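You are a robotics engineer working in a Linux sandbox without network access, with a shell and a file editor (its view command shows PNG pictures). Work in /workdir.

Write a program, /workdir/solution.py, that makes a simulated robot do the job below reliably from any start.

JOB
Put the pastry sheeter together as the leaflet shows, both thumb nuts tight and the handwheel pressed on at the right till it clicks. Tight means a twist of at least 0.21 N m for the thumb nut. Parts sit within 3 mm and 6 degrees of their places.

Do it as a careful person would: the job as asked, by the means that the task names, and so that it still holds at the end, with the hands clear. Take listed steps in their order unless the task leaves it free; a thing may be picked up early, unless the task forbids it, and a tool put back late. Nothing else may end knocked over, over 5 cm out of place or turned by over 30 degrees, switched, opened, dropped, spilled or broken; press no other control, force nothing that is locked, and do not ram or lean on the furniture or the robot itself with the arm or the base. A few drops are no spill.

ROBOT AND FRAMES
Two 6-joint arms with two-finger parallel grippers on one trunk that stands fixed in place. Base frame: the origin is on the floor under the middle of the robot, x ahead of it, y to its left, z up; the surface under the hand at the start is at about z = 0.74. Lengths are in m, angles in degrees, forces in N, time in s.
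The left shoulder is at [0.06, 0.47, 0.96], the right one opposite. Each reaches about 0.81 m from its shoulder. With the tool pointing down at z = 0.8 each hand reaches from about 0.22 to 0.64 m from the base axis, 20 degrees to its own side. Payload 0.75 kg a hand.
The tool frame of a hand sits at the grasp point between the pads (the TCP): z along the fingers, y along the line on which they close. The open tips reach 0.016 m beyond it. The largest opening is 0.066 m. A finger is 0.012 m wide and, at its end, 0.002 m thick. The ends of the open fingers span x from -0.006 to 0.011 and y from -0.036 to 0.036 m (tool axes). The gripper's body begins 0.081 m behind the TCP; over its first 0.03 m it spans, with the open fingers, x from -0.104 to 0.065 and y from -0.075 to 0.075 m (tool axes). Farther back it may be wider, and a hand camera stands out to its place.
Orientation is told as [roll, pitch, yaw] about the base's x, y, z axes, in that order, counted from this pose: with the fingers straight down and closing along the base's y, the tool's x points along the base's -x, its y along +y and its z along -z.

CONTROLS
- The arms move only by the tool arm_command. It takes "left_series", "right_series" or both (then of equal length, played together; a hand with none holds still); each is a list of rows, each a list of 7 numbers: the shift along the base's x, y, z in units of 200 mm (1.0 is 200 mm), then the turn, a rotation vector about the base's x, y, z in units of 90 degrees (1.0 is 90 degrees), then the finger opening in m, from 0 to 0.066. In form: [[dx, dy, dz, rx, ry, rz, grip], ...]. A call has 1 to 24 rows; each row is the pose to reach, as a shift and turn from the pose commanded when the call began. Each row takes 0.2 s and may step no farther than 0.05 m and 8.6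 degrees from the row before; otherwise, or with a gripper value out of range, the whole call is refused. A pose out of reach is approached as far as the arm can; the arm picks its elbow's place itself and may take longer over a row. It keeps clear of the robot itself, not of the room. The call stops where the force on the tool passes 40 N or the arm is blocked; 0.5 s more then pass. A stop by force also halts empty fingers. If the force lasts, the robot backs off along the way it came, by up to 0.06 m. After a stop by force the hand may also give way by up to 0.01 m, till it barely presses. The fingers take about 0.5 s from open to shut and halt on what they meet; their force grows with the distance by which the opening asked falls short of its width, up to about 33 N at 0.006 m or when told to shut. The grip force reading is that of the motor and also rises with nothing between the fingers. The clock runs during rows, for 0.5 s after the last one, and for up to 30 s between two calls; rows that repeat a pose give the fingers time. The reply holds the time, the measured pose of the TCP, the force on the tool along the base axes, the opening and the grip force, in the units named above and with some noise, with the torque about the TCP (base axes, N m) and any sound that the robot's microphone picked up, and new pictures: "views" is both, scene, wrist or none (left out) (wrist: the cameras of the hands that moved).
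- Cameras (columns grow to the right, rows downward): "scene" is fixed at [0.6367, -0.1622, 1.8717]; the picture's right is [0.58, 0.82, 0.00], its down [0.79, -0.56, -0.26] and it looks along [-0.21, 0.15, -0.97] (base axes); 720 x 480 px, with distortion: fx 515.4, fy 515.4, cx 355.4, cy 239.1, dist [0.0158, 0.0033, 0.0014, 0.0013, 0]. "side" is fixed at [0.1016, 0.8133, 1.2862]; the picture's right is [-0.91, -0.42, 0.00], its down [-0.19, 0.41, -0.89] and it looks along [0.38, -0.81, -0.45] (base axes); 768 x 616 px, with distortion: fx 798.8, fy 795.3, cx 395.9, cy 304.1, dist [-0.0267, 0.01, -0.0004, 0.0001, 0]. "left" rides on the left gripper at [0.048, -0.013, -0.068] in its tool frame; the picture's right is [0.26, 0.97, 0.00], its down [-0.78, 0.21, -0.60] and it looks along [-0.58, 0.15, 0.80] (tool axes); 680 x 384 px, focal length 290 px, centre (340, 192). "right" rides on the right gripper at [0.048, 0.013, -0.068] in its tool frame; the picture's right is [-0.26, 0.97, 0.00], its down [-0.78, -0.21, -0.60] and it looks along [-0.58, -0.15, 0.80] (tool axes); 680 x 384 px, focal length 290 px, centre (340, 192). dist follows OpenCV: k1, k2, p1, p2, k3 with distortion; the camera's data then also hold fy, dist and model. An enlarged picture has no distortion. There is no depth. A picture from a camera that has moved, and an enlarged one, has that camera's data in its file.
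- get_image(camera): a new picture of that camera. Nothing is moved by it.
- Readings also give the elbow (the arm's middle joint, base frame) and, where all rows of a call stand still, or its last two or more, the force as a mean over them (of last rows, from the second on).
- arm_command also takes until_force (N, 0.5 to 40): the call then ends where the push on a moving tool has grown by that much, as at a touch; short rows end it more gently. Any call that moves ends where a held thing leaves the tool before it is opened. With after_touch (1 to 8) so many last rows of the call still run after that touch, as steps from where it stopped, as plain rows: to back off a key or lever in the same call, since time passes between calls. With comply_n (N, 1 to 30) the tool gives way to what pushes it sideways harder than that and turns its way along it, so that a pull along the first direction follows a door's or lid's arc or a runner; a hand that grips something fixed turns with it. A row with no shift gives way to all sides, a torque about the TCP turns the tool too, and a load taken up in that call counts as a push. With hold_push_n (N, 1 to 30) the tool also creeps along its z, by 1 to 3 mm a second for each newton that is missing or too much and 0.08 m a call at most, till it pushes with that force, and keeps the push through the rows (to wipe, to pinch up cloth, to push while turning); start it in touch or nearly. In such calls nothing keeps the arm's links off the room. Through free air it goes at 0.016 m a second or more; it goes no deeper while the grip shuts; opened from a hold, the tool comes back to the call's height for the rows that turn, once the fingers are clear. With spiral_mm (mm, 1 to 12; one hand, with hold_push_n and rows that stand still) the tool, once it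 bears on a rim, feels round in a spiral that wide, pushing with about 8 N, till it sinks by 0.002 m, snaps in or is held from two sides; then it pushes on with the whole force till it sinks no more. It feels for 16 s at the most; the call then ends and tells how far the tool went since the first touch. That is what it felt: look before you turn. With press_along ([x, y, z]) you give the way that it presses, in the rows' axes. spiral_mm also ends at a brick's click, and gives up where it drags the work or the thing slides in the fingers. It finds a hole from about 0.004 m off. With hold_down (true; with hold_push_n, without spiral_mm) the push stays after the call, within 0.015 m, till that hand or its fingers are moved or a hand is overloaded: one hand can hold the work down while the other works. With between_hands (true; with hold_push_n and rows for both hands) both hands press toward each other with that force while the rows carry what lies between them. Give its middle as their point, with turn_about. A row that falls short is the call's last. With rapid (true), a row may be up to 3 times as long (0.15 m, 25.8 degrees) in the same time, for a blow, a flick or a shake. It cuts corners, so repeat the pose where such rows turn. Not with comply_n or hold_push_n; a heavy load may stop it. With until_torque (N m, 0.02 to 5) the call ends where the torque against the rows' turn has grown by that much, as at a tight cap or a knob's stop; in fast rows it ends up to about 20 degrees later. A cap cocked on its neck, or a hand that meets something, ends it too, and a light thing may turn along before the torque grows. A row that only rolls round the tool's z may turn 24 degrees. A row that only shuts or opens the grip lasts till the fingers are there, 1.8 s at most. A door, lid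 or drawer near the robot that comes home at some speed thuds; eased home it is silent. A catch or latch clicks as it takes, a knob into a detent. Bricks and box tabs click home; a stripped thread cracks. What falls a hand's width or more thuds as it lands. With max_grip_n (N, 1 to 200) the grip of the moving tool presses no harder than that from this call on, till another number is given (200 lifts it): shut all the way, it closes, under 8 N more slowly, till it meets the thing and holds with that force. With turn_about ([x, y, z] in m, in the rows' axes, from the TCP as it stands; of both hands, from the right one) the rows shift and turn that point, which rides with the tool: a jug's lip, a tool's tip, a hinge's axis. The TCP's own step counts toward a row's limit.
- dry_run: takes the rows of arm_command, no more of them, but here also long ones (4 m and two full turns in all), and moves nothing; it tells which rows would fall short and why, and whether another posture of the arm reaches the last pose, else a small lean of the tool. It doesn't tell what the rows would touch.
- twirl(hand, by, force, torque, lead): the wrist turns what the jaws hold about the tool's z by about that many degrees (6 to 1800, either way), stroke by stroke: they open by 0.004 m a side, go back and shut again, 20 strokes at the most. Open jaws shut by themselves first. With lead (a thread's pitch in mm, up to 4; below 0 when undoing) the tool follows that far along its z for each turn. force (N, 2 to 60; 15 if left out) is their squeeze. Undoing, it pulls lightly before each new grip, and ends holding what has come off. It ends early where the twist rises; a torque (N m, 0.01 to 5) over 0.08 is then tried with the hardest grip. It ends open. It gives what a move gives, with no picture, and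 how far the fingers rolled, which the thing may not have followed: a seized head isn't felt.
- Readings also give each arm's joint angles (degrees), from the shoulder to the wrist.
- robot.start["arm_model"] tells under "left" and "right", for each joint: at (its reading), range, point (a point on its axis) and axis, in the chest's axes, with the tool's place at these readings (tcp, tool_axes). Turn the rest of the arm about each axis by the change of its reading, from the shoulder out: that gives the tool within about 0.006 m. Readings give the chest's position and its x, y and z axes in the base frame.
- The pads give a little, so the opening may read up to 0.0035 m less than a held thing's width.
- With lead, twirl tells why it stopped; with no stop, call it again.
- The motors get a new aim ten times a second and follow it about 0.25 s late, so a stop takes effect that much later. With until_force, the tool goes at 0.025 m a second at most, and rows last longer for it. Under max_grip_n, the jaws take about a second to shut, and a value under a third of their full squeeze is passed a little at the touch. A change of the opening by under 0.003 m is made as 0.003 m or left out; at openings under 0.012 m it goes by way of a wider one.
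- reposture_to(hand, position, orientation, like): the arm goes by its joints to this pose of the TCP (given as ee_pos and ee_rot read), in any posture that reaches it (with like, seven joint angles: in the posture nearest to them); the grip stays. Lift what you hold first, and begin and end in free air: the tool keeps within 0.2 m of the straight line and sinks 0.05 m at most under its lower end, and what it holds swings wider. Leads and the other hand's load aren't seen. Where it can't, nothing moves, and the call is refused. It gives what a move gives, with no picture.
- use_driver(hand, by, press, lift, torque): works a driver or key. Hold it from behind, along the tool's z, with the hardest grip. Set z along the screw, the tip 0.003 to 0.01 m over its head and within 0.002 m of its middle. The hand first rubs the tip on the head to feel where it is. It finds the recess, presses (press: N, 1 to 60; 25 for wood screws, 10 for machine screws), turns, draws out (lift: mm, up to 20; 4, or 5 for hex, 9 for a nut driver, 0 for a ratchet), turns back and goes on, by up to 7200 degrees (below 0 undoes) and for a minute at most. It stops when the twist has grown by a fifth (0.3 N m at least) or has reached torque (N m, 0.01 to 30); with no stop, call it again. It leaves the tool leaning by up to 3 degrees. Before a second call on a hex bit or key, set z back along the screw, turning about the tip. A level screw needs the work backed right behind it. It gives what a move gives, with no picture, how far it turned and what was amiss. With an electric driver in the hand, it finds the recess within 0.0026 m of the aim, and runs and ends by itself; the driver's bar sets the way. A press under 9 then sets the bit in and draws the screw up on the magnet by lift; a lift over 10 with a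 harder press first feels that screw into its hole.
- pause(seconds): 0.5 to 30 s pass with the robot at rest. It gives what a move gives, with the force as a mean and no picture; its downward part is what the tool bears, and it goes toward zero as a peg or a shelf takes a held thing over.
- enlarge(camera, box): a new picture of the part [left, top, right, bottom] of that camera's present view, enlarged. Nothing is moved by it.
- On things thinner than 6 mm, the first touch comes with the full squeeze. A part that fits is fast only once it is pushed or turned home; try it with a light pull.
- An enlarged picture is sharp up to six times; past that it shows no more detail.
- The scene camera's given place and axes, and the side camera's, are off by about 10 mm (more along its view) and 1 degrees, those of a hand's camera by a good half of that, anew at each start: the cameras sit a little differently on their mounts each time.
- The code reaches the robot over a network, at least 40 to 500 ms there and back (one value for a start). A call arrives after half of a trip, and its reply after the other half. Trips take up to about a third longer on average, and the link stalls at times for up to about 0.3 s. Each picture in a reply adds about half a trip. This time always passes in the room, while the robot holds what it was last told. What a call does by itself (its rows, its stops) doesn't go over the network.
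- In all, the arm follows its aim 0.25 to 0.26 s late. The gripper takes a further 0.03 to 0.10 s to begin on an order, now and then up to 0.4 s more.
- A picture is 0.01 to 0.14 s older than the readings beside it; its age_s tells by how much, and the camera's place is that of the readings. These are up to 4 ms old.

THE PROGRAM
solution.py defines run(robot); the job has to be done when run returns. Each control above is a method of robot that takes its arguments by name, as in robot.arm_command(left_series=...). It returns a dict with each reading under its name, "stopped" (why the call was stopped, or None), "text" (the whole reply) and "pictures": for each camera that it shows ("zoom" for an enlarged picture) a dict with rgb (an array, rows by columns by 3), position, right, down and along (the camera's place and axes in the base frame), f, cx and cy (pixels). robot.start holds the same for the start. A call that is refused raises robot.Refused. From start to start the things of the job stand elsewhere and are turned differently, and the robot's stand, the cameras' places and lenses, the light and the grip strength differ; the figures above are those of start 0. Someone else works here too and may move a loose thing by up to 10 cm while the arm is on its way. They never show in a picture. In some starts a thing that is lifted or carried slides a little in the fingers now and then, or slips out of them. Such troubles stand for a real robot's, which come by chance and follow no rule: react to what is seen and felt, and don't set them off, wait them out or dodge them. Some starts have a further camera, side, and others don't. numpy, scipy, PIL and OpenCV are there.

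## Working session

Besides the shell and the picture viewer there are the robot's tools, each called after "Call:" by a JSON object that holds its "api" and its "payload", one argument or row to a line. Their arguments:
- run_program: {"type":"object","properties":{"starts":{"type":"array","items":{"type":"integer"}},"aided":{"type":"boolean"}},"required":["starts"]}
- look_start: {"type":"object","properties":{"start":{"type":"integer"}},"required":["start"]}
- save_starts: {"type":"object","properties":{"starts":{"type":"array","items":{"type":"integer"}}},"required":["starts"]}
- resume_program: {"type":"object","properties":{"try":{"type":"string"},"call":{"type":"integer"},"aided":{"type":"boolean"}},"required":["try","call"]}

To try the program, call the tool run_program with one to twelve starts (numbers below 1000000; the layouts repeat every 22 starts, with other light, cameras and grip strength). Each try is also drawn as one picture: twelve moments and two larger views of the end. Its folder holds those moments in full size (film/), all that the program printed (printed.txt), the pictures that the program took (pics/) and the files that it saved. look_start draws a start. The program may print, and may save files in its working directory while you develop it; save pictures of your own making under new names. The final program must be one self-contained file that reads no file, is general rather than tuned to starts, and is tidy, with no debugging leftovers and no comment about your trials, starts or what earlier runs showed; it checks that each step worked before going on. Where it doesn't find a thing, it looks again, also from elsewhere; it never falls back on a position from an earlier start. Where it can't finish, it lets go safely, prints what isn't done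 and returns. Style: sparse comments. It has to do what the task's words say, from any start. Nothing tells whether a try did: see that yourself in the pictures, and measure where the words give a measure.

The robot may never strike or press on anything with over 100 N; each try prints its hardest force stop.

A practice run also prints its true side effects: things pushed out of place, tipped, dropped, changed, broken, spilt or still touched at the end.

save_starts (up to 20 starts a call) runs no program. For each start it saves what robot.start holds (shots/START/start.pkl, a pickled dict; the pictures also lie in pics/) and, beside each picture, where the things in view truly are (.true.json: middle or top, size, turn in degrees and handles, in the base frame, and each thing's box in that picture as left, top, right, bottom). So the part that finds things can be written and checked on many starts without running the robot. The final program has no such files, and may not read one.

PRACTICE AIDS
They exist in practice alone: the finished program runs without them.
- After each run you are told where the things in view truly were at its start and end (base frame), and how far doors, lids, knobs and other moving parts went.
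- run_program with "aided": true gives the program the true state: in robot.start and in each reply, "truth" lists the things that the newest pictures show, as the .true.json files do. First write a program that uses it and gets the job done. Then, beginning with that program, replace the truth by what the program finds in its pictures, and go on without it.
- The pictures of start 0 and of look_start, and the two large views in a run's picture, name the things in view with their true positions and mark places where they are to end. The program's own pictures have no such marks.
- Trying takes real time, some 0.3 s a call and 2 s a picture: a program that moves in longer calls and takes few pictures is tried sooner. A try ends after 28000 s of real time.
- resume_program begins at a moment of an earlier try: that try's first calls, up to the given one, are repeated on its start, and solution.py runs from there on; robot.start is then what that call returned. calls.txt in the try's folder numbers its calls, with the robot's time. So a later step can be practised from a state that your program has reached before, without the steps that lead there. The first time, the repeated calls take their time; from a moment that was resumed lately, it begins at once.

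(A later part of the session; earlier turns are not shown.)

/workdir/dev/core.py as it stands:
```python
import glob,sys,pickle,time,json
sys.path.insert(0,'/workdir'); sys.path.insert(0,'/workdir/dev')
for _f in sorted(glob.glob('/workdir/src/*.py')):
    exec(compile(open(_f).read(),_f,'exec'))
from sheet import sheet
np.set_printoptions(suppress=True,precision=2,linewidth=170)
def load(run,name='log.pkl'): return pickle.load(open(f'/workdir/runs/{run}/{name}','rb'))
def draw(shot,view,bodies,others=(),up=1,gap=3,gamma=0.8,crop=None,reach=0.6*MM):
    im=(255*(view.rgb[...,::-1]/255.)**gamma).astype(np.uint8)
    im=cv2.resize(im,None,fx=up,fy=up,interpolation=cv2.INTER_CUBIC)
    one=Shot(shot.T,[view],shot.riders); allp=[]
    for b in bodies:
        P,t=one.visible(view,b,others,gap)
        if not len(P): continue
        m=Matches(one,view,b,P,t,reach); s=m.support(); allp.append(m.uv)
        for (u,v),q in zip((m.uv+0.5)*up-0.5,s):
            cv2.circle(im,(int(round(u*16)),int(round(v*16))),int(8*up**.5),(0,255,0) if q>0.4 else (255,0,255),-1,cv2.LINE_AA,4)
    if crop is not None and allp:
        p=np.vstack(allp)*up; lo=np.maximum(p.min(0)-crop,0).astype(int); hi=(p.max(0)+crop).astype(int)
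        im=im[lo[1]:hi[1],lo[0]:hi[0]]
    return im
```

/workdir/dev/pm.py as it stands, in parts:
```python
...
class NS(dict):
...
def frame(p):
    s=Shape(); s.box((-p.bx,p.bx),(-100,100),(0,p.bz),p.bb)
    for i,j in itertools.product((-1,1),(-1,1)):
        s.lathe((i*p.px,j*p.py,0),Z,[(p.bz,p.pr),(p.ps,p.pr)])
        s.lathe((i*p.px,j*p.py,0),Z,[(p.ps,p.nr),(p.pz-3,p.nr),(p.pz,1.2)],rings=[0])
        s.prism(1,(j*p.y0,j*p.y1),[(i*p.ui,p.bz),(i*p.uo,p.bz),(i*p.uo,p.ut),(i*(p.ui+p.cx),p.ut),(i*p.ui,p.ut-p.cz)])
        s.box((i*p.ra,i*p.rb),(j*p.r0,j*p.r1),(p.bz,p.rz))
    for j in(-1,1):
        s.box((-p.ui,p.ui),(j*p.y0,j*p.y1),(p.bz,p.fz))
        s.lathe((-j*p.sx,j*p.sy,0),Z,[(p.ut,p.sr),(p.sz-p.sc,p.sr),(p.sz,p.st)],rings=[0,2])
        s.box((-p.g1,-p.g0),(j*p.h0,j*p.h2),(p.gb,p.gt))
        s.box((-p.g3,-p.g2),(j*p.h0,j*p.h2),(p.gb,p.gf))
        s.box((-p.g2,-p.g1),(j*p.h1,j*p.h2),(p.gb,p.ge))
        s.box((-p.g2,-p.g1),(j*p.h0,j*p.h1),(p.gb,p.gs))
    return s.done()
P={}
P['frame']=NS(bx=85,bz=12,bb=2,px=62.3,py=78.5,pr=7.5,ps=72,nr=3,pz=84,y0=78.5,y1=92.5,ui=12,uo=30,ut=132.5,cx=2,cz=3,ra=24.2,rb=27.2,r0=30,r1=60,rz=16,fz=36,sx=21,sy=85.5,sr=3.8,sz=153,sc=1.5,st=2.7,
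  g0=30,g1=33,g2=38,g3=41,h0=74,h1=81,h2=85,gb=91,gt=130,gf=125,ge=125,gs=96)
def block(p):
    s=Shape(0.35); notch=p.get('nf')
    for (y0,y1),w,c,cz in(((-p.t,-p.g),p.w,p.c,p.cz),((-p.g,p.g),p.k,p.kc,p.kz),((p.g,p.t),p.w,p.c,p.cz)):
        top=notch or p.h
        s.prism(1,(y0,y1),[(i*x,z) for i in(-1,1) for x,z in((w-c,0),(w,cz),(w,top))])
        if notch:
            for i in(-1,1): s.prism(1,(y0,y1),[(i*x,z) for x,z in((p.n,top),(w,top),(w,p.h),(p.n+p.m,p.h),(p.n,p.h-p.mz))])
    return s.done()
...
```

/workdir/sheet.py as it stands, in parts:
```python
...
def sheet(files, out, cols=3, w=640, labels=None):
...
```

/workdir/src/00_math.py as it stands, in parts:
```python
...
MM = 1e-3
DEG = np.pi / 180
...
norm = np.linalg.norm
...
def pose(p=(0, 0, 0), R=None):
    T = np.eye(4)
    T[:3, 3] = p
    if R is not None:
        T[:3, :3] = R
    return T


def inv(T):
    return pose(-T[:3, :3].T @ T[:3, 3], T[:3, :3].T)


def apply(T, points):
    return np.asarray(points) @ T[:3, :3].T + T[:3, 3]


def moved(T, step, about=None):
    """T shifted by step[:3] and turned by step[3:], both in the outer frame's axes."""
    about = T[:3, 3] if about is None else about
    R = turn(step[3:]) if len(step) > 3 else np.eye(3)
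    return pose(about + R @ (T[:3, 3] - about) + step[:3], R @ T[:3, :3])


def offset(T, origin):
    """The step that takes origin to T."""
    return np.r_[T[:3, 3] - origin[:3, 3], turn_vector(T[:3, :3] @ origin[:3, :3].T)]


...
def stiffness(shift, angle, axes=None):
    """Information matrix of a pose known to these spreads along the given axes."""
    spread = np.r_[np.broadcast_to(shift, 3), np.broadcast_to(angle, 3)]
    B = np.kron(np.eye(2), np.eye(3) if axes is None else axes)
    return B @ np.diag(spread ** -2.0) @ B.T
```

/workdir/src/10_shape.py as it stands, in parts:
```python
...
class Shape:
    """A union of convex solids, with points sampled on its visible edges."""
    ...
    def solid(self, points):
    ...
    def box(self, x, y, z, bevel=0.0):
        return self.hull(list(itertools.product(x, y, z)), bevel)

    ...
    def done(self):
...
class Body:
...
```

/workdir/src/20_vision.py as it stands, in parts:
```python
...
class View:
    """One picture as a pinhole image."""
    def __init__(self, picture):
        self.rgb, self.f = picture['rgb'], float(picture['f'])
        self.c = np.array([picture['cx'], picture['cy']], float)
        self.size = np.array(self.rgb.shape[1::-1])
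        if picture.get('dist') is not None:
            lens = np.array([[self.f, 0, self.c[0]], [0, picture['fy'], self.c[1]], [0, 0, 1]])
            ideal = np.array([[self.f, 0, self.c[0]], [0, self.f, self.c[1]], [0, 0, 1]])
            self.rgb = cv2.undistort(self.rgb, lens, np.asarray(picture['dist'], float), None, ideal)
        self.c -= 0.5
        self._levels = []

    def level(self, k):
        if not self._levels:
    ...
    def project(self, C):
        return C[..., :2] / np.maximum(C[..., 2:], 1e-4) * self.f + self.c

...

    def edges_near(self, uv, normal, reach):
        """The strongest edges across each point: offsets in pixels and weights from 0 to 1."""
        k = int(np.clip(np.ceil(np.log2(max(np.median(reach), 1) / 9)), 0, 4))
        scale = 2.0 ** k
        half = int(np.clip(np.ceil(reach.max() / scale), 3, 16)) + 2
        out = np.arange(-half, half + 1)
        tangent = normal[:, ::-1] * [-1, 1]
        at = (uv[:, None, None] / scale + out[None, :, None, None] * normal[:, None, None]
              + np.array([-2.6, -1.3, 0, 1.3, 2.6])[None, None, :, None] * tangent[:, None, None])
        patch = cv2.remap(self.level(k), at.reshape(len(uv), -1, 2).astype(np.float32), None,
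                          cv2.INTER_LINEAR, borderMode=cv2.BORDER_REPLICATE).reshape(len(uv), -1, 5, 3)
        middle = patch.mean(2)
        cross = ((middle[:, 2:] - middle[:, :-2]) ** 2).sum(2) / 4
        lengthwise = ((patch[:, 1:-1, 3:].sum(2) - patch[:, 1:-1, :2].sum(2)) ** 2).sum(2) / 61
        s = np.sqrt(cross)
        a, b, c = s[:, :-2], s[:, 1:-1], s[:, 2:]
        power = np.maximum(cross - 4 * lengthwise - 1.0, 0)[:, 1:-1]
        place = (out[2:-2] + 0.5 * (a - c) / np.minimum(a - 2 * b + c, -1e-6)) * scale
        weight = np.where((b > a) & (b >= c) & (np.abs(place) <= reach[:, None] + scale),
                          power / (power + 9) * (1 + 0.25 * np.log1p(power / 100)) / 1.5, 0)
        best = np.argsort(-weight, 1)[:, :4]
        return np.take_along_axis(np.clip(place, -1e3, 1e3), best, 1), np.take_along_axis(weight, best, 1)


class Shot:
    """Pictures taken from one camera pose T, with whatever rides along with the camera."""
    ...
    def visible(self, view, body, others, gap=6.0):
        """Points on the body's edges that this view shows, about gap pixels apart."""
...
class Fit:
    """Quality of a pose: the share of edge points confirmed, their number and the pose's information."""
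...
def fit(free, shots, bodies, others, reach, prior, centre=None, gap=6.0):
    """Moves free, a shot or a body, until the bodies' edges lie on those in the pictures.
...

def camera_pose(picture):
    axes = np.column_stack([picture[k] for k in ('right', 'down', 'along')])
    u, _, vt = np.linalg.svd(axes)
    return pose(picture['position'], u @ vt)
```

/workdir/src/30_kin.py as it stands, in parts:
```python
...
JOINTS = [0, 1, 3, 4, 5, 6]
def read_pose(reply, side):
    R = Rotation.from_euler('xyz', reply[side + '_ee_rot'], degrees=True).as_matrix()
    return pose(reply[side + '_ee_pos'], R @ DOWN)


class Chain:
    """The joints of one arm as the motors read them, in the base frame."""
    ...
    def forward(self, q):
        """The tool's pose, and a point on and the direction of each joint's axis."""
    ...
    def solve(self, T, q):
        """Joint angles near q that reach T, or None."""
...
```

```bash
cd /workdir; python3 - <<'E'
import re
s=open('src/20_vision.py').read()
s=s.replace("""        self._levels = []

    def level""","""        self._levels, self._closeness = [], {}

    def level""")
s=s.replace("""    def edges_near(""",'''    def closeness(self, k):
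        """For eight directions, how near each pixel of pyramid level k is to such an edge."""
        if k not in self._closeness:
            image = self.level(k)
            gx, gy = (cv2.Sobel(image, cv2.CV_32F, *d, scale=0.125) for d in ((1, 0), (0, 1)))
            xx, yy, xy = (gx * gx).sum(2), (gy * gy).sum(2), (gx * gy).sum(2)
            angle, size = 0.5 * np.arctan2(2 * xy, xx - yy), np.sqrt(xx + yy)
            dx, dy = ((size * trig(angle) * 50).astype(np.int16) for trig in (np.cos, np.sin))
            floor = max(2.2, 2.8 * np.median(size)) * 50
            edge = cv2.Canny(dx, dy, floor, 1.6 * floor, L2gradient=True) > 0
            maps = []
            for b in range(8):
                along = edge & (np.abs((angle - b * np.pi / 8 + np.pi / 2) % np.pi - np.pi / 2) < 0.33)
                gap = cv2.distanceTransform((~along).astype(np.uint8), cv2.DIST_L2, 3)
                maps.append(np.pad(1 / (1 + (np.minimum(gap, 50) / 1.8) ** 2), 1, constant_values=0.15))
            self._closeness[k] = np.array(maps, np.float32)
        return self._closeness[k]

    def agreement(self, uv, tangent, k):
        """Mean closeness to image edges over the last axis of points with these directions."""
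        maps = self.closeness(k)
        b = np.round(np.arctan2(-tangent[..., 0], tangent[..., 1]) * 8 / np.pi).astype(int) % 8
        at = np.clip(uv / 2 ** k + 1.5, 0, np.array(maps.shape[:0:-1]) - 1).astype(int)
        return maps[b, at[..., 1], at[..., 0]].mean(-1)

    def edges_near(''')
s=s.replace("""def camera_pose(""",'''def scatter(information, count):
    """Pose steps spread over what the information allows, the first of them zero."""
    steps = np.random.default_rng(1).normal(size=(count, 6))
    steps[0] = 0
    return steps @ np.linalg.cholesky(np.linalg.inv(information)).T


def search(free, shots, bodies, others, prior, grain, count=2500, keep=4):
    """Like fit, but first tries many poses that prior allows; grain is their finest detail."""
    centre, steps = free.T.copy(), scatter(prior, count)
    sign = -1 if isinstance(free, Shot) else 1
    seen = []
    for shot in shots:
        for view in shot.views:
            parts = [shot.visible(view, body, others, 8) for body in bodies]
            P, t = (np.vstack([p[i] for p in parts]) for i in (0, 1))
            if len(P) > 8:
                some = np.linspace(0, len(P) - 1, min(len(P), 220)).astype(int)
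                seen.append((view, inv(shot.T), P[some], t[some], len(P)))

    def rate(steps, grain):
        R = Rotation.from_rotvec(sign * steps[:, 3:]).as_matrix()
        total = np.zeros(len(steps))
        for view, back, P, t, weight in seen:
            M = back[:3, :3] @ R
            C = (P - centre[:3, 3]) @ M.transpose(0, 2, 1) \\
                + apply(back, centre[:3, 3] + sign * steps[:, :3])[:, None]
            uv = view.project(C)
            k = int(np.clip(np.round(np.log2(grain * view.f / max(np.median(C[0, :, 2]), 0.02) / 2)), 0, 3))
            total += weight * view.agreement(uv, view.project(C[0] + 1e-4 * t @ M[0].T) - uv[0], k)
        return total / max(sum(s[-1] for s in seen), 1) - 0.002 * ((steps @ prior) * steps).sum(1)

    seeds = steps[np.argsort(-rate(steps, 2 * grain))[:3 * keep]]
    for shrink in (0.35, 0.15):
        near = seeds[:, None] + steps[None, :count // 12] * shrink
        rates = rate(near.reshape(-1, 6), grain).reshape(len(seeds), -1)
        seeds = near[np.arange(len(seeds)), rates.argmax(1)]
    fits = []
    for step in [steps[0], *seeds[np.argsort(-rates.max(1))[:keep]]]:
        free.T = moved(centre, step)
        fits.append(fit(free, shots, bodies, others, 1.5 * grain, prior, centre))
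    best = max(fits, key=lambda f: f.score)
    free.T = best.T.copy()
    return best


def camera_pose(''')
open('src/20_vision.py','w').write(s)
s=open('dev/pm.py').read()
a=s.index("P['frame']=NS("); b=s.index("def block")
s=s[:a]+"""P['frame']=NS(bx=85.1,bz=12,bb=1.7,px=62,py=78,pr=7,ps=72.1,nr=3.5,pz=84,y0=78.1,y1=91.9,ui=12.1,uo=29.9,ut=131.9,cx=1.7,cz=3.2,ra=23.8,rb=27.1,r0=30.2,r1=59.8,rz=17.7,fz=37,sx=21,sy=85,sr=3.85,sz=152.1,sc=1.5,st=2.9,
  g0=29.9,g1=33.4,g2=38.4,g3=42.3,h0=73.1,h1=80.5,h2=84.4,gb=87,gt=127,gf=121,ge=123,gs=91)
"""+s[b:]
s=s.replace("""s.box((-p.g1,-p.g0),(j*p.h0,j*p.h2),(p.gb,p.gt))""","""s.box((-p.g1,-p.g0),(j*p.h0,j*p.h1),(p.gb,p.gt))""").replace("s.box((-p.g2,-p.g1),(j*p.h1,j*p.h2),(p.gb,p.ge))","s.box((-p.g2,-p.g0),(j*p.h1,j*p.h2),(p.gb,p.ge))")
s+='''
def rough_fingers(opening):
    s=Shape()
    for j in(-1,1):
        o=opening*500
        s.solid([(x,j*(o+y),z) for xs,ys,z in(((-4,9),(0,2.5),16),((-25,28),(0,22),-42),((-25,28),(0,22),-60)) for x in xs for y in ys])
    return s.done()
def tool_of(reply,side,pic): return inv(camera_pose(pic))@read_pose(reply,side)
'''
open('dev/pm.py','w').write(s)
E
cat > dev/loc1.py <<'E'
from pm import *
W,_=pickle.load(open('pnp1.pkl','rb'))
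F=Body(frame(P['frame']),pose()); fing=rough_fingers(0.066)
out={}
for st in sys.argv[1:]:
    D=load('007_start'+st); Wb=W['006_start'+st]; res=[]; t=time.time()
    for i,e in enumerate(D['log']):
        if e['tag']!='frame': continue
        T0=inv(Wb)@camera_pose(e['pics'][0])
        shot=Shot(T0.copy(),[View(p) for p in e['pics']],[Body(fing,tool_of(e['reply'],e['side'],e['pics'][0]),margin=0.004)])
        f=search(shot,[shot],[F],[],stiffness(0.012,2.5*DEG),0.004)
        d=offset(shot.T,T0); res.append((i,f.T,f.score,f.count))
        if i%4==0: print(st,e['side'],i,f'{f.score:.2f}',f.count,d[:3]*1000,d[3:]/DEG)
    print(time.time()-t,np.round([r[2] for r in res],2))
    pickle.dump(res,open(f'loc1_{st}.pkl','wb'))
E
cd dev; export OMP_NUM_THREADS=1 OPENBLAS_NUM_THREADS=1; python3 loc1.py 0 > o1.txt & python3 loc1.py 12 1 > o2.txt; wait; cat o1.txt o2.txt
```

```text
0 left 0 0.80 1317 [ -7.22 -14.35  -5.02] [0.89 0.42 3.24]
0 left 4 0.81 1675 [ -7.75 -12.79  -4.73] [0.85 0.05 3.35]
0 left 8 0.74 1605 [ -9.65 -12.98  -5.28] [0.67 1.31 2.71]
0 left 12 0.81 1070 [ -6.75 -15.06  -5.26] [1.   0.29 3.48]
0 left 16 0.77 1490 [ -7.41 -11.73  -5.21] [ 0.47 -0.05  3.33]
0 left 20 0.76 1207 [-3.94 -8.76 -6.13] [0.2  0.61 2.9 ]
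0 left 24 0.81 1226 [ -7.89 -13.78  -3.99] [ 1.01 -0.06  3.36]
0 right 40 0.79 1809 [-10.97  -5.3    4.44] [ 0.77  1.08 -0.82]
0 right 44 0.77 1367 [-14.56 -20.12   5.16] [ 0.63  1.57 -0.27]
0 right 48 0.81 1622 [-16.92 -20.4    1.53] [ 0.79  1.68 -0.63]
0 right 52 0.75 1222 [-14.45 -21.68   1.66] [ 0.99  1.83 -0.82]
0 right 56 0.77 1146 [-10.27 -24.68   3.29] [ 0.69  1.72 -0.03]
0 right 60 0.82 1199 [-4.76 -5.21  5.02] [ 1.21  1.13 -1.1 ]
29.72805619239807 [0.8  0.76 0.77 0.8  0.81 0.8  0.78 0.77 0.74 0.79 0.8  0.73 0.81 0.77 0.79 0.75 0.77 0.79 0.76 0.76 0.76 0.75 0.77 0.81 0.81 0.8  0.77 0.81 0.79 0.77 0.76 0.78 0.77
 0.79 0.78 0.82 0.81 0.76 0.71 0.73 0.75 0.79 0.78 0.75 0.77 0.81 0.81 0.74 0.82 0.8  0.77 0.77]
12 left 0 0.81 1481 [11.07 -5.13 -1.18] [-0.27 -1.38 -0.31]
12 left 4 0.80 1027 [ 9.37 -5.13 -0.73] [-0.44 -1.31 -0.28]
12 left 8 0.79 1227 [ 6.42 -2.52 -0.18] [-0.54 -1.25 -0.4 ]
12 left 12 0.79 1209 [13.07 -3.94 -1.16] [ 0.03 -1.47 -0.42]
12 left 16 0.79 1055 [12.13 -4.83 -0.65] [-0.23 -1.4  -0.52]
12 left 20 0.85 1191 [ 7.83 -4.88 -0.56] [-0.17 -1.45 -0.31]
12 left 24 0.80 1341 [ 6.69 -4.55 -0.2 ] [-0.42 -1.35 -0.83]
12 right 44 0.79 1844 [18.46 -2.07 -0.2 ] [-1.61  1.32  2.32]
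12 right 48 0.80 1812 [16.69 -4.84 -3.04] [-1.7   0.62  3.26]
12 right 52 0.82 1403 [18.16 -3.12 -1.26] [-1.53  0.96  3.21]
12 right 56 0.76 883 [11.44 -2.23 -4.4 ] [-2.04  0.31  2.32]
12 right 60 0.78 1471 [10.9  -0.46 -4.64] [-2.35  0.88  2.1 ]
12 right 64 0.77 1051 [17.56 -4.17 -0.05] [-1.95  1.46  2.48]
12 right 68 0.72 844 [11.5   0.16 -3.67] [-1.26  0.16  2.79]
28.49556064605713 [0.81 0.81 0.81 0.81 0.8  0.78 0.82 0.82 0.79 0.77 0.78 0.82 0.79 0.82 0.81 0.8  0.79 0.81 0.8  0.82 0.85 0.79 0.79 0.78 0.8  0.79 0.79 0.76 0.79 0.81 0.8  0.79 0.79
 0.75 0.82 0.75 0.79 0.76 0.76 0.76 0.8  0.77 0.78 0.79 0.74 0.76 0.77 0.79 0.79 0.79 0.72 0.77]
1 left 0 0.78 1862 [ 7.96 -6.59 13.82] [-0.97  2.83  4.  ]
1 left 4 0.71 1740 [ 3.87 -1.58 14.28] [0.29 2.89 3.03]
1 left 8 0.68 1408 [ 3.97 -2.54 14.14] [-0.22  3.28  3.05]
1 left 12 0.74 1331 [-1.19 -3.99 10.3 ] [-0.55  2.41  4.43]
1 left 16 0.76 968 [11.04 -5.86 12.57] [-1.16  2.23  4.59]
1 left 20 0.68 1172 [14.13 -1.78 12.1 ] [-0.83  2.34  4.09]
1 left 24 0.70 1018 [ 2.88 -8.23 13.8 ] [-0.49  2.6   4.01]
1 right 44 0.80 1658 [ 2.92 -8.53 -5.55] [-0.25 -1.88  3.55]
1 right 48 0.79 1355 [-0.55 -4.83 -5.23] [-0.5 -1.9  3.2]
1 right 52 0.79 1354 [-0.4  -3.09 -3.43] [-0.05 -2.04  2.92]
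1 right 56 0.79 1276 [ 3.15 -8.48 -5.49] [-0.6  -2.39  3.1 ]
1 right 60 0.81 1473 [-0.51 -3.21 -3.59] [ 0.02 -1.91  3.05]
1 right 64 0.75 1450 [ 4.6  -7.82 -5.41] [ 0.44 -2.42  3.07]
24.489937782287598 [0.78 0.72 0.76 0.7  0.71 0.74 0.75 0.74 0.68 0.72 0.75 0.73 0.74 0.72 0.77 0.76 0.76 0.75 0.7  0.73 0.68 0.78 0.72 0.71 0.7  0.75 0.79 0.79 0.78 0.8  0.77 0.81 0.77
 0.79 0.79 0.81 0.8  0.79 0.78 0.77 0.78 0.79 0.74 0.75 0.77 0.81 0.82 0.82 0.8  0.75 0.76 0.78]
```

```bash
cd /workdir/dev; cat > kin1.py <<'E'
from pm import *
W,_=pickle.load(open('pnp1.pkl','rb'))
np.set_printoptions(precision=2)
def grav(ch,q):
    T,pts,ax=ch.forward(q)
    coms=[(1,0.9,(pts[1]+pts[2])/2),(2,0.6,(pts[2]+pts[3])/2),(3,0.4,(pts[3]+pts[4])/2),(5,0.75,apply(T,[0,0,-0.11]))]
    return np.array([sum(np.cross(c-pts[i],-9.81*m*Z)@ax[i] for k,m,c in coms if k>=i) for i in range(6)])
for st in('0','1','12'):
    D=load('007_start'+st); Wb=W['006_start'+st]; res=pickle.load(open(f'loc1_{st}.pkl','rb'))
    for side in('left','right'):
        ch=Chain(D['start'],side); rows=[]; qp=None
        for i,T,sc,n in res:
            e=D['log'][i]
            if e['side']!=side: continue
            q=np.array(e['reply'][side+'_joint angles'])[JOINTS]*DEG; C=camera_pose(e['pics'][0])
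            Tt,pts,ax=ch.forward(q); J=np.hstack([np.cross(ax,C[:3,3]-pts),ax]).T
            qc=ch.solve(e['cmd'],q)
            d=offset(Wb@T,C)
            Bm=np.eye(6); Bm[:3,3:]=-np.cross(np.eye(3),C[:3,3]-Wb[:3,3])
            M=np.kron(np.eye(2),C[:3,:3]); g=grav(ch,q)
            dirn=np.zeros(6) if qp is None else np.sign(q-qp); qp=q
            rows.append(dict(d=d,off=J,base=Bm[:,[0,1,5]],base2=Bm[:,[2,3,4]],mount=M,sag=(J*g)[:,1:5],dirn=J*dirn,sgn=(J*np.tanh(g/0.05))[:,3:5],sc=J*(q-ch.rest),lag=J*(qc-q)/DEG,sin=J*np.sin(q),cos=J*np.cos(q),C=C,Tt=Tt,q=q,g=g))
        print(st,side)
        for keys in(['off','base','mount'],['off','base','mount','sag'],['off','base','mount','sag','dirn'],['off','base','mount','sag','sgn'],['off','base','mount','sag','sc'],['off','base','mount','sag','lag'],['off','base','mount','sag','base2'],['off','base','mount','sag','dirn','sgn']):
            w=np.array([1,1,1,.25,.25,.25])
            A=np.vstack([np.hstack([r[k] for k in keys])*w[:,None] for r in rows[1:]]); b=np.concatenate([r['d']*w for r in rows[1:]])
            x=np.linalg.solve(A.T@A+1e-5*np.eye(A.shape[1]),A.T@b); r=(b-A@x).reshape(-1,6)/w
            print('  ',keys[3:],'rms mm',r[:,:3].std(0)*1000,'deg',r[:,3:].std(0)/DEG, x[15:]/DEG)
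E
python3 kin1.py
```

```text
0 left
   [] rms mm [0.37 0.45 0.46] deg [0.03 0.06 0.04] []
   ['sag'] rms mm [0.36 0.45 0.41] deg [0.04 0.06 0.04] [-0.02 -0.06  0.09  0.05]
   ['sag', 'dirn'] rms mm [0.36 0.41 0.37] deg [0.04 0.06 0.04] [-0.02 -0.06  0.15  0.07 -0.01  0.03  0.06  0.02  0.03  0.01]
   ['sag', 'sgn'] rms mm [0.36 0.44 0.41] deg [0.04 0.06 0.04] [-0.02 -0.05  0.04  0.2   0.01 -0.05]
   ['sag', 'sc'] rms mm [0.33 0.35 0.42] deg [0.05 0.06 0.04] [-0.1   0.02  0.69  0.12 -0.05  0.57  0.28  0.35  0.25  0.01]
   ['sag', 'lag'] rms mm [0.37 0.44 0.4 ] deg [0.04 0.06 0.04] [-0.02 -0.05  0.09 -0.1   0.    0.    0.   -0.    0.   -0.  ]
   ['sag', 'base2'] rms mm [0.32 0.33 0.37] deg [0.04 0.06 0.04] [-0.01 -0.13 -0.15  0.01 -0.29  0.11  0.13]
   ['sag', 'dirn', 'sgn'] rms mm [0.36 0.41 0.37] deg [0.04 0.06 0.04] [-0.02 -0.06  0.1   0.2  -0.01  0.03  0.05  0.02  0.03  0.01  0.01 -0.04]
0 right
   [] rms mm [0.33 0.26 0.33] deg [0.06 0.06 0.06] []
   ['sag'] rms mm [0.37 0.25 0.24] deg [0.05 0.04 0.06] [-0.03  0.09 -0.34 -0.22]
   ['sag', 'dirn'] rms mm [0.36 0.25 0.23] deg [0.05 0.04 0.05] [-0.04  0.05 -0.27 -0.24 -0.    0.    0.02  0.02  0.01  0.03]
   ['sag', 'sgn'] rms mm [0.37 0.25 0.24] deg [0.05 0.05 0.06] [-0.03  0.09 -0.28 -0.27 -0.01  0.01]
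   ['sag', 'sc'] rms mm [0.34 0.23 0.22] deg [0.05 0.04 0.06] [ 0.   -0.02  0.26  0.07  0.12 -0.06  0.13  0.42  0.15  0.05]
   ['sag', 'lag'] rms mm [0.36 0.24 0.23] deg [0.05 0.04 0.05] [-0.04  0.16 -0.34 -0.34  0.03  0.01  0.02  0.06 -0.    0.08]
   ['sag', 'base2'] rms mm [0.26 0.23 0.23] deg [0.03 0.04 0.03] [-0.01  0.04 -0.03 -0.14  0.12  0.3  -0.43]
   ['sag', 'dirn', 'sgn'] rms mm [0.36 0.25 0.23] deg [0.05 0.04 0.05] [-0.04  0.05 -0.28 -0.22 -0.    0.    0.02  0.02  0.01  0.03  0.   -0.  ]
1 left
   [] rms mm [0.34 0.32 0.41] deg [0.05 0.04 0.05] []
   ['sag'] rms mm [0.34 0.3  0.38] deg [0.05 0.05 0.05] [-0.02 -0.1   0.2   0.2 ]
   ['sag', 'dirn'] rms mm [0.31 0.31 0.38] deg [0.05 0.04 0.05] [-0.01 -0.13  0.14  0.22 -0.02 -0.    0.01 -0.01 -0.01  0.01]
   ['sag', 'sgn'] rms mm [0.34 0.3  0.38] deg [0.05 0.05 0.05] [-0.02 -0.09  0.08  0.25  0.02 -0.09]
   ['sag', 'sc'] rms mm [0.3  0.29 0.4 ] deg [0.04 0.05 0.05] [-0.03 -0.11 -0.2   0.42 -0.16  0.12  0.1  -0.25  0.21  0.02]
   ['sag', 'lag'] rms mm [0.34 0.27 0.37] deg [0.05 0.05 0.04] [-0.01 -0.21  0.21  0.16  0.02 -0.02 -0.02  0.06 -0.03  0.09]
   ['sag', 'base2'] rms mm [0.29 0.2  0.19] deg [0.04 0.04 0.03] [-0.    0.01 -0.26 -0.27 -0.43  0.07  0.44]
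   ['sag', 'dirn', 'sgn'] rms mm [0.31 0.31 0.38] deg [0.05 0.04 0.05] [-0.01 -0.12 -0.03  0.28 -0.02 -0.    0.01 -0.01 -0.01  0.01  0.03 -0.09]
1 right
   [] rms mm [0.46 0.26 0.45] deg [0.04 0.04 0.06] []
   ['sag'] rms mm [0.43 0.25 0.41] deg [0.05 0.03 0.06] [-0.03 -0.05 -0.02 -0.12]
   ['sag', 'dirn'] rms mm [0.42 0.23 0.39] deg [0.05 0.03 0.06] [-0.02 -0.07 -0.07 -0.06 -0.01 -0.01  0.02 -0.01  0.01  0.01]
   ['sag', 'sgn'] rms mm [0.43 0.25 0.41] deg [0.05 0.03 0.06] [-0.03 -0.05 -0.03 -0.12  0.    0.05]
   ['sag', 'sc'] rms mm [0.41 0.26 0.4 ] deg [0.04 0.04 0.06] [-0.05  0.01 -0.55  0.17  0.09  0.09 -0.02 -0.31  0.05  0.03]
   ['sag', 'lag'] rms mm [0.43 0.24 0.38] deg [0.04 0.04 0.07] [-0.03 -0.08  0.02 -0.12  0.01 -0.01 -0.    0.03 -0.01  0.02]
   ['sag', 'base2'] rms mm [0.23 0.19 0.29] deg [0.03 0.03 0.03] [-0.   -0.02  0.08 -0.06  0.03 -0.1  -0.35]
   ['sag', 'dirn', 'sgn'] rms mm [0.42 0.23 0.39] deg [0.05 0.03 0.06] [-0.02 -0.07 -0.14 -0.07 -0.01 -0.01  0.02 -0.01  0.01  0.01  0.01  0.06]
12 left
   [] rms mm [0.31 0.24 0.3 ] deg [0.03 0.03 0.06] []
   ['sag'] rms mm [0.29 0.24 0.27] deg [0.03 0.04 0.05] [-0.01 -0.02  0.24  0.37]
   ['sag', 'dirn'] rms mm [0.28 0.24 0.26] deg [0.03 0.04 0.05] [-0.01 -0.06  0.22  0.41 -0.01 -0.    0.02 -0.    0.    0.  ]
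   ['sag', 'sgn'] rms mm [0.3  0.24 0.27] deg [0.03 0.03 0.05] [-0.01 -0.02  0.47  0.36 -0.04  0.69]
   ['sag', 'sc'] rms mm [0.24 0.26 0.27] deg [0.03 0.04 0.04] [-0.01 -0.05  0.62  0.24 -0.19  0.03  0.07  0.2   0.03  0.01]
   ['sag', 'lag'] rms mm [0.29 0.24 0.26] deg [0.03 0.04 0.05] [-0.01 -0.06  0.23  0.39  0.02 -0.   -0.01  0.   -0.   -0.  ]
   ['sag', 'base2'] rms mm [0.15 0.16 0.21] deg [0.02 0.03 0.03] [ 0.    0.01  0.01  0.18 -0.26 -0.02  0.2 ]
   ['sag', 'dirn', 'sgn'] rms mm [0.28 0.24 0.26] deg [0.03 0.04 0.05] [-0.01 -0.06  0.49  0.38 -0.01 -0.    0.02 -0.   -0.    0.   -0.04  1.15]
12 right
   [] rms mm [0.44 0.48 0.58] deg [0.07 0.07 0.05] []
   ['sag'] rms mm [0.4  0.46 0.54] deg [0.07 0.06 0.04] [-0.01  0.4   0.15 -0.18]
   ['sag', 'dirn'] rms mm [0.4  0.45 0.5 ] deg [0.06 0.06 0.04] [ 0.    0.42  0.12 -0.07 -0.01 -0.03 -0.01 -0.01  0.02 -0.  ]
   ['sag', 'sgn'] rms mm [0.4  0.46 0.54] deg [0.07 0.06 0.04] [-0.01  0.41  0.01 -0.26  0.03  0.01]
   ['sag', 'sc'] rms mm [0.36 0.41 0.53] deg [0.07 0.06 0.04] [-0.08  0.36  1.16 -0.02 -0.12  0.48  0.25  0.61  0.3  -0.01]
   ['sag', 'lag'] rms mm [0.4  0.45 0.53] deg [0.07 0.06 0.04] [-0.01  0.4   0.08 -0.21 -0.03 -0.01 -0.   -0.06 -0.02 -0.  ]
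   ['sag', 'base2'] rms mm [0.35 0.41 0.28] deg [0.05 0.05 0.03] [-0.01  0.21 -0.01 -0.12 -0.13 -0.27 -0.11]
   ['sag', 'dirn', 'sgn'] rms mm [0.4  0.44 0.5 ] deg [0.07 0.06 0.04] [ 0.    0.42  0.02 -0.18 -0.01 -0.03 -0.01 -0.    0.01 -0.    0.03  0.01]
```

```bash
cd /workdir
cat >> src/30_kin.py <<'E'
class Calibration:
    """Maps an arm's readings to the world: a base pose, joint offsets and the camera's mount."""

    SPREAD = np.r_[0.03, 0.03, 0.004, np.array([0.4, 0.4, 2.0]) * DEG,
                   np.full(6, 2 * DEG), np.full(3, 0.004), np.full(3, 0.6 * DEG)]

    def __init__(self, chain, base, mount):
        self.chain, self.base0, self.mount0 = chain, base, mount
        self.sightings = []
        self.covariance = np.diag(self.SPREAD ** 2)
        self._use(np.zeros(18))

    def _use(self, x):
        self.x, self.bias = x, x[6:12]
        self.base, self.mount = moved(self.base0, x[:6], np.zeros(3)), moved(self.mount0, x[12:])

    def tool(self, q):
        return self.base @ self.chain.forward(q + self.bias)[0]

    def camera(self, q):
        return self.tool(q) @ self.mount

    def joints(self, T, q):
        """The readings near q at which the tool truly is at T, or None."""
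        q = self.chain.solve(inv(self.base) @ T, q + self.bias)
        return None if q is None else q - self.bias

    def _slopes(self, q):
        T, points, axes = self.chain.forward(q + self.bias)
        T, points, axes = self.base @ T, apply(self.base, points), axes @ self.base[:3, :3].T
        C = T @ self.mount
        base = np.eye(6)
        base[:3, 3:] = np.cross(np.eye(3), C[:3, 3] - self.x[:3]).T
        joints = np.hstack([np.cross(axes, C[:3, 3] - points), axes]).T
        return C, np.hstack([base, joints, np.kron(np.eye(2), T[:3, :3])])

    def doubt(self, q):
        """Covariance of the camera's predicted pose."""
        J = self._slopes(q)[1]
        return J @ self.covariance @ J.T + np.diag(np.repeat([0.4 * MM, 0.06 * DEG], 3) ** 2)

    def learn(self, q, located):
        floor = np.diag(np.repeat([0.3 * MM, 0.04 * DEG], 3) ** 2)
        self.sightings.append((q, located.T, np.linalg.inv(4 * np.linalg.inv(located.information) + floor)))
        for _ in range(3):
            H, b = np.diag(self.SPREAD ** -2.0), -self.x / self.SPREAD ** 2
            for q, T, W in self.sightings:
                C, J = self._slopes(q)
                r = offset(T, C)
                W = W / (1 + r @ W @ r / 100) if len(self.sightings) > 6 else W
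                H, b = H + J.T @ W @ J, b + J.T @ W @ r
            self.covariance = np.linalg.inv(H)
            self._use(self.x + self.covariance @ b)


E
cat > dev/kin2.py <<'E'
from pm import *
import pm
W,_=pickle.load(open('/workdir/dev/pnp1.pkl','rb'))
def mount_of(st,side):
    ch=Chain(st,side); return inv(ch.tool)@camera_pose(st['pictures'][side])
def qof(cal,e):
    q=np.array(e['reply'][e['side']+'_joint angles'])[JOINTS]*DEG
    return cal.chain.solve(camera_pose(e['pics'][0])@inv(cal.mount0),q)
if __name__=='__main__':
  out={}
  for st in('0','1','12'):
    D=load('007_start'+st); Wb=W['006_start'+st]; res=pickle.load(open(f'loc1_{st}.pkl','rb'))
    for side in('left','right'):
        cal=Calibration(Chain(D['start'],side),inv(Wb),mount_of(D['start'],side)); err=[]
        if st=='0': print(cal.mount0.round(4).tolist())
        for i,T,sc,n in res:
            e=D['log'][i]
            if e['side']!=side: continue
            q=qof(cal,e); d=offset(T,cal.camera(q)); err.append(norm(d[:3])*1000)
            f=Fit(T,[],stiffness(0.1*MM,0.02*DEG)); cal.learn(q,f)
        print(st,side,'base',cal.x[:3]*1000,cal.x[3:6]/DEG,'dq',cal.x[6:12]/DEG,'mount',cal.x[12:15]*1000,cal.x[15:]/DEG,'sd',np.sqrt(np.diag(cal.covariance))[12:15]*1000)
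        print('   ',np.round(err,1))
        out[st,side]=dict(x=cal.x,cams={i:cal.camera(qof(cal,e)) for i,e in enumerate(D['log']) if e['side']==side},mount=cal.mount)
  pickle.dump(out,open('kin2.pkl','wb'))
E
cd dev; python3 kin2.py
```

```text
[[0.2556, -0.7756, -0.5772, 0.0487], [0.9668, 0.2059, 0.1514, -0.0133], [0.0015, -0.5967, 0.8024, -0.0688], [0.0, 0.0, 0.0, 1.0]]
0 left base [ -2.3  -13.32  -2.86] [-0.    0.04  0.66] dq [-0.05  0.2  -0.35 -0.44  1.45  2.05] mount [ 0.83 -2.42  1.96] [-0.27  0.21 -0.14] sd [0.19 0.51 0.34]
    [16.8  1.6  0.7  0.7  0.8  2.1  1.8  0.2  0.3  0.6  1.1  0.7  0.8  0.4  0.7  0.1  0.4  1.   0.2  1.5  0.2  0.3  0.5  1.2  0.4  0.7]
[[-0.2563, -0.7752, -0.5774, 0.0455], [0.9666, -0.2048, -0.1542, 0.0111], [0.0013, -0.5976, 0.8018, -0.0672], [0.0, 0.0, 0.0, 1.0]]
0 right base [  1.55 -15.02   1.63] [ 0.36 -0.38  0.52] dq [ 0.05  0.59 -0.27  1.42  0.51  1.54] mount [12.1   4.78 -6.41] [-0.45  0.    0.11] sd [0.19 0.58 0.41]
    [28.6  6.4  9.1  0.5  0.3  0.6  0.9  0.4  0.6  0.2  0.2  0.7  0.9  0.4  0.1  0.4  0.5  0.4  1.2  0.5  0.3  0.1  0.5  0.6  0.4  0.5]
1 left base [ 8.79 -4.88 -4.41] [-0.06  0.27  0.23] dq [-0.38  0.05 -0.56  1.24  1.85  3.32] mount [  0.74  -3.76 -13.5 ] [ 0.12  0.16 -0.23] sd [0.2  0.5  0.42]
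    [17.3  1.4  1.6  2.8  0.3  0.5  0.3  0.5  0.9  0.6  0.3  0.4  0.3  0.6  0.2  0.2  0.5  0.3  0.3  0.4  1.2  0.3  0.5  0.4  0.8  0.3]
1 right base [ 2.15 -6.49 -0.3 ] [-0.13 -0.29  0.3 ] dq [-0.03  0.17  0.31  0.   -1.7  -2.99] mount [3.94 2.6  0.2 ] [ 0.57  0.4  -0.3 ] sd [0.18 0.5  0.35]
    [10.   6.4  1.2  0.6  0.4  0.9  0.4  0.3  0.3  0.6  0.3  0.4  0.4  0.4  0.4  0.5  0.5  0.9  0.6  0.3  0.3  0.4  0.6  0.3  0.4  0.5]
12 left base [ 5.8  -1.33 -4.22] [ 0.01  0.18 -0.29] dq [-0.02 -0.16 -0.09 -0.99 -0.59 -0.36] mount [-3.83 -3.15 -0.86] [-0.16 -0.16  0.11] sd [0.2  0.46 0.41]
    [12.3  5.3  2.4  0.8  0.3  1.   0.3  0.4  0.2  0.4  0.4  0.2  0.2  0.4  0.6  0.4  0.2  0.4  0.4  0.1  0.5  0.2  0.6  0.5  0.3  0.3]
12 right base [17.85  1.6  -2.31] [-0.27 -0.1   0.34] dq [ 0.07  0.13 -0.02 -0.99  1.77 -2.02] mount [-1.64 -2.22 -1.63] [-0.11  0.19 -0.15] sd [0.14 0.45 0.31]
    [18.6  2.5  0.8  3.   0.8  0.4  0.4  0.8  0.9  0.7  0.2  0.5  1.1  0.5  0.5  0.7  0.1  0.4  0.2  2.   0.5  0.4  1.7  0.7  1.   0.4]
```

```bash
cd /workdir/dev; cat > fing0.py <<'E'
from pm import *
K=pickle.load(open('kin2.pkl','rb')); ims=[]
for st in('0','1','12'):
    D=load('007_start'+st)
    for side in('left','right'):
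        P_=[e['pics'][0] for e in D['log'] if e['side']==side]
        im=np.percentile(np.array([p['rgb'] for p in P_]),75,axis=0); im=(255*(im/255)**0.5).astype(np.uint8)[...,::-1].copy()
        V=View(P_[0]); M=inv(K[st,side]['mount']); print(st,side,K[st,side]['mount'][:3,3]*1000)
        for j in(-1,1):
            for x0,x1 in((-3.5,-25),(8.5,28)):
                pts=V.project(apply(M,np.array([(x0,j*33,16),(x1,j*33,-42)])*MM)); cv2.line(im,tuple(pts[0].round().astype(int)),tuple(pts[1].round().astype(int)),(0,255,0),1)
        ims.append(im)
sheet(ims,'../v/a.png',2,800)
E
python3 fing0.py
```

```text
0 left [ 49.49 -15.71 -66.89]
0 right [ 57.64  15.83 -73.57]
1 left [ 49.24 -16.96 -82.09]
1 right [ 49.08  13.92 -66.74]
12 left [ 44.46 -16.31 -69.73]
12 right [ 43.82   8.94 -68.94]
```

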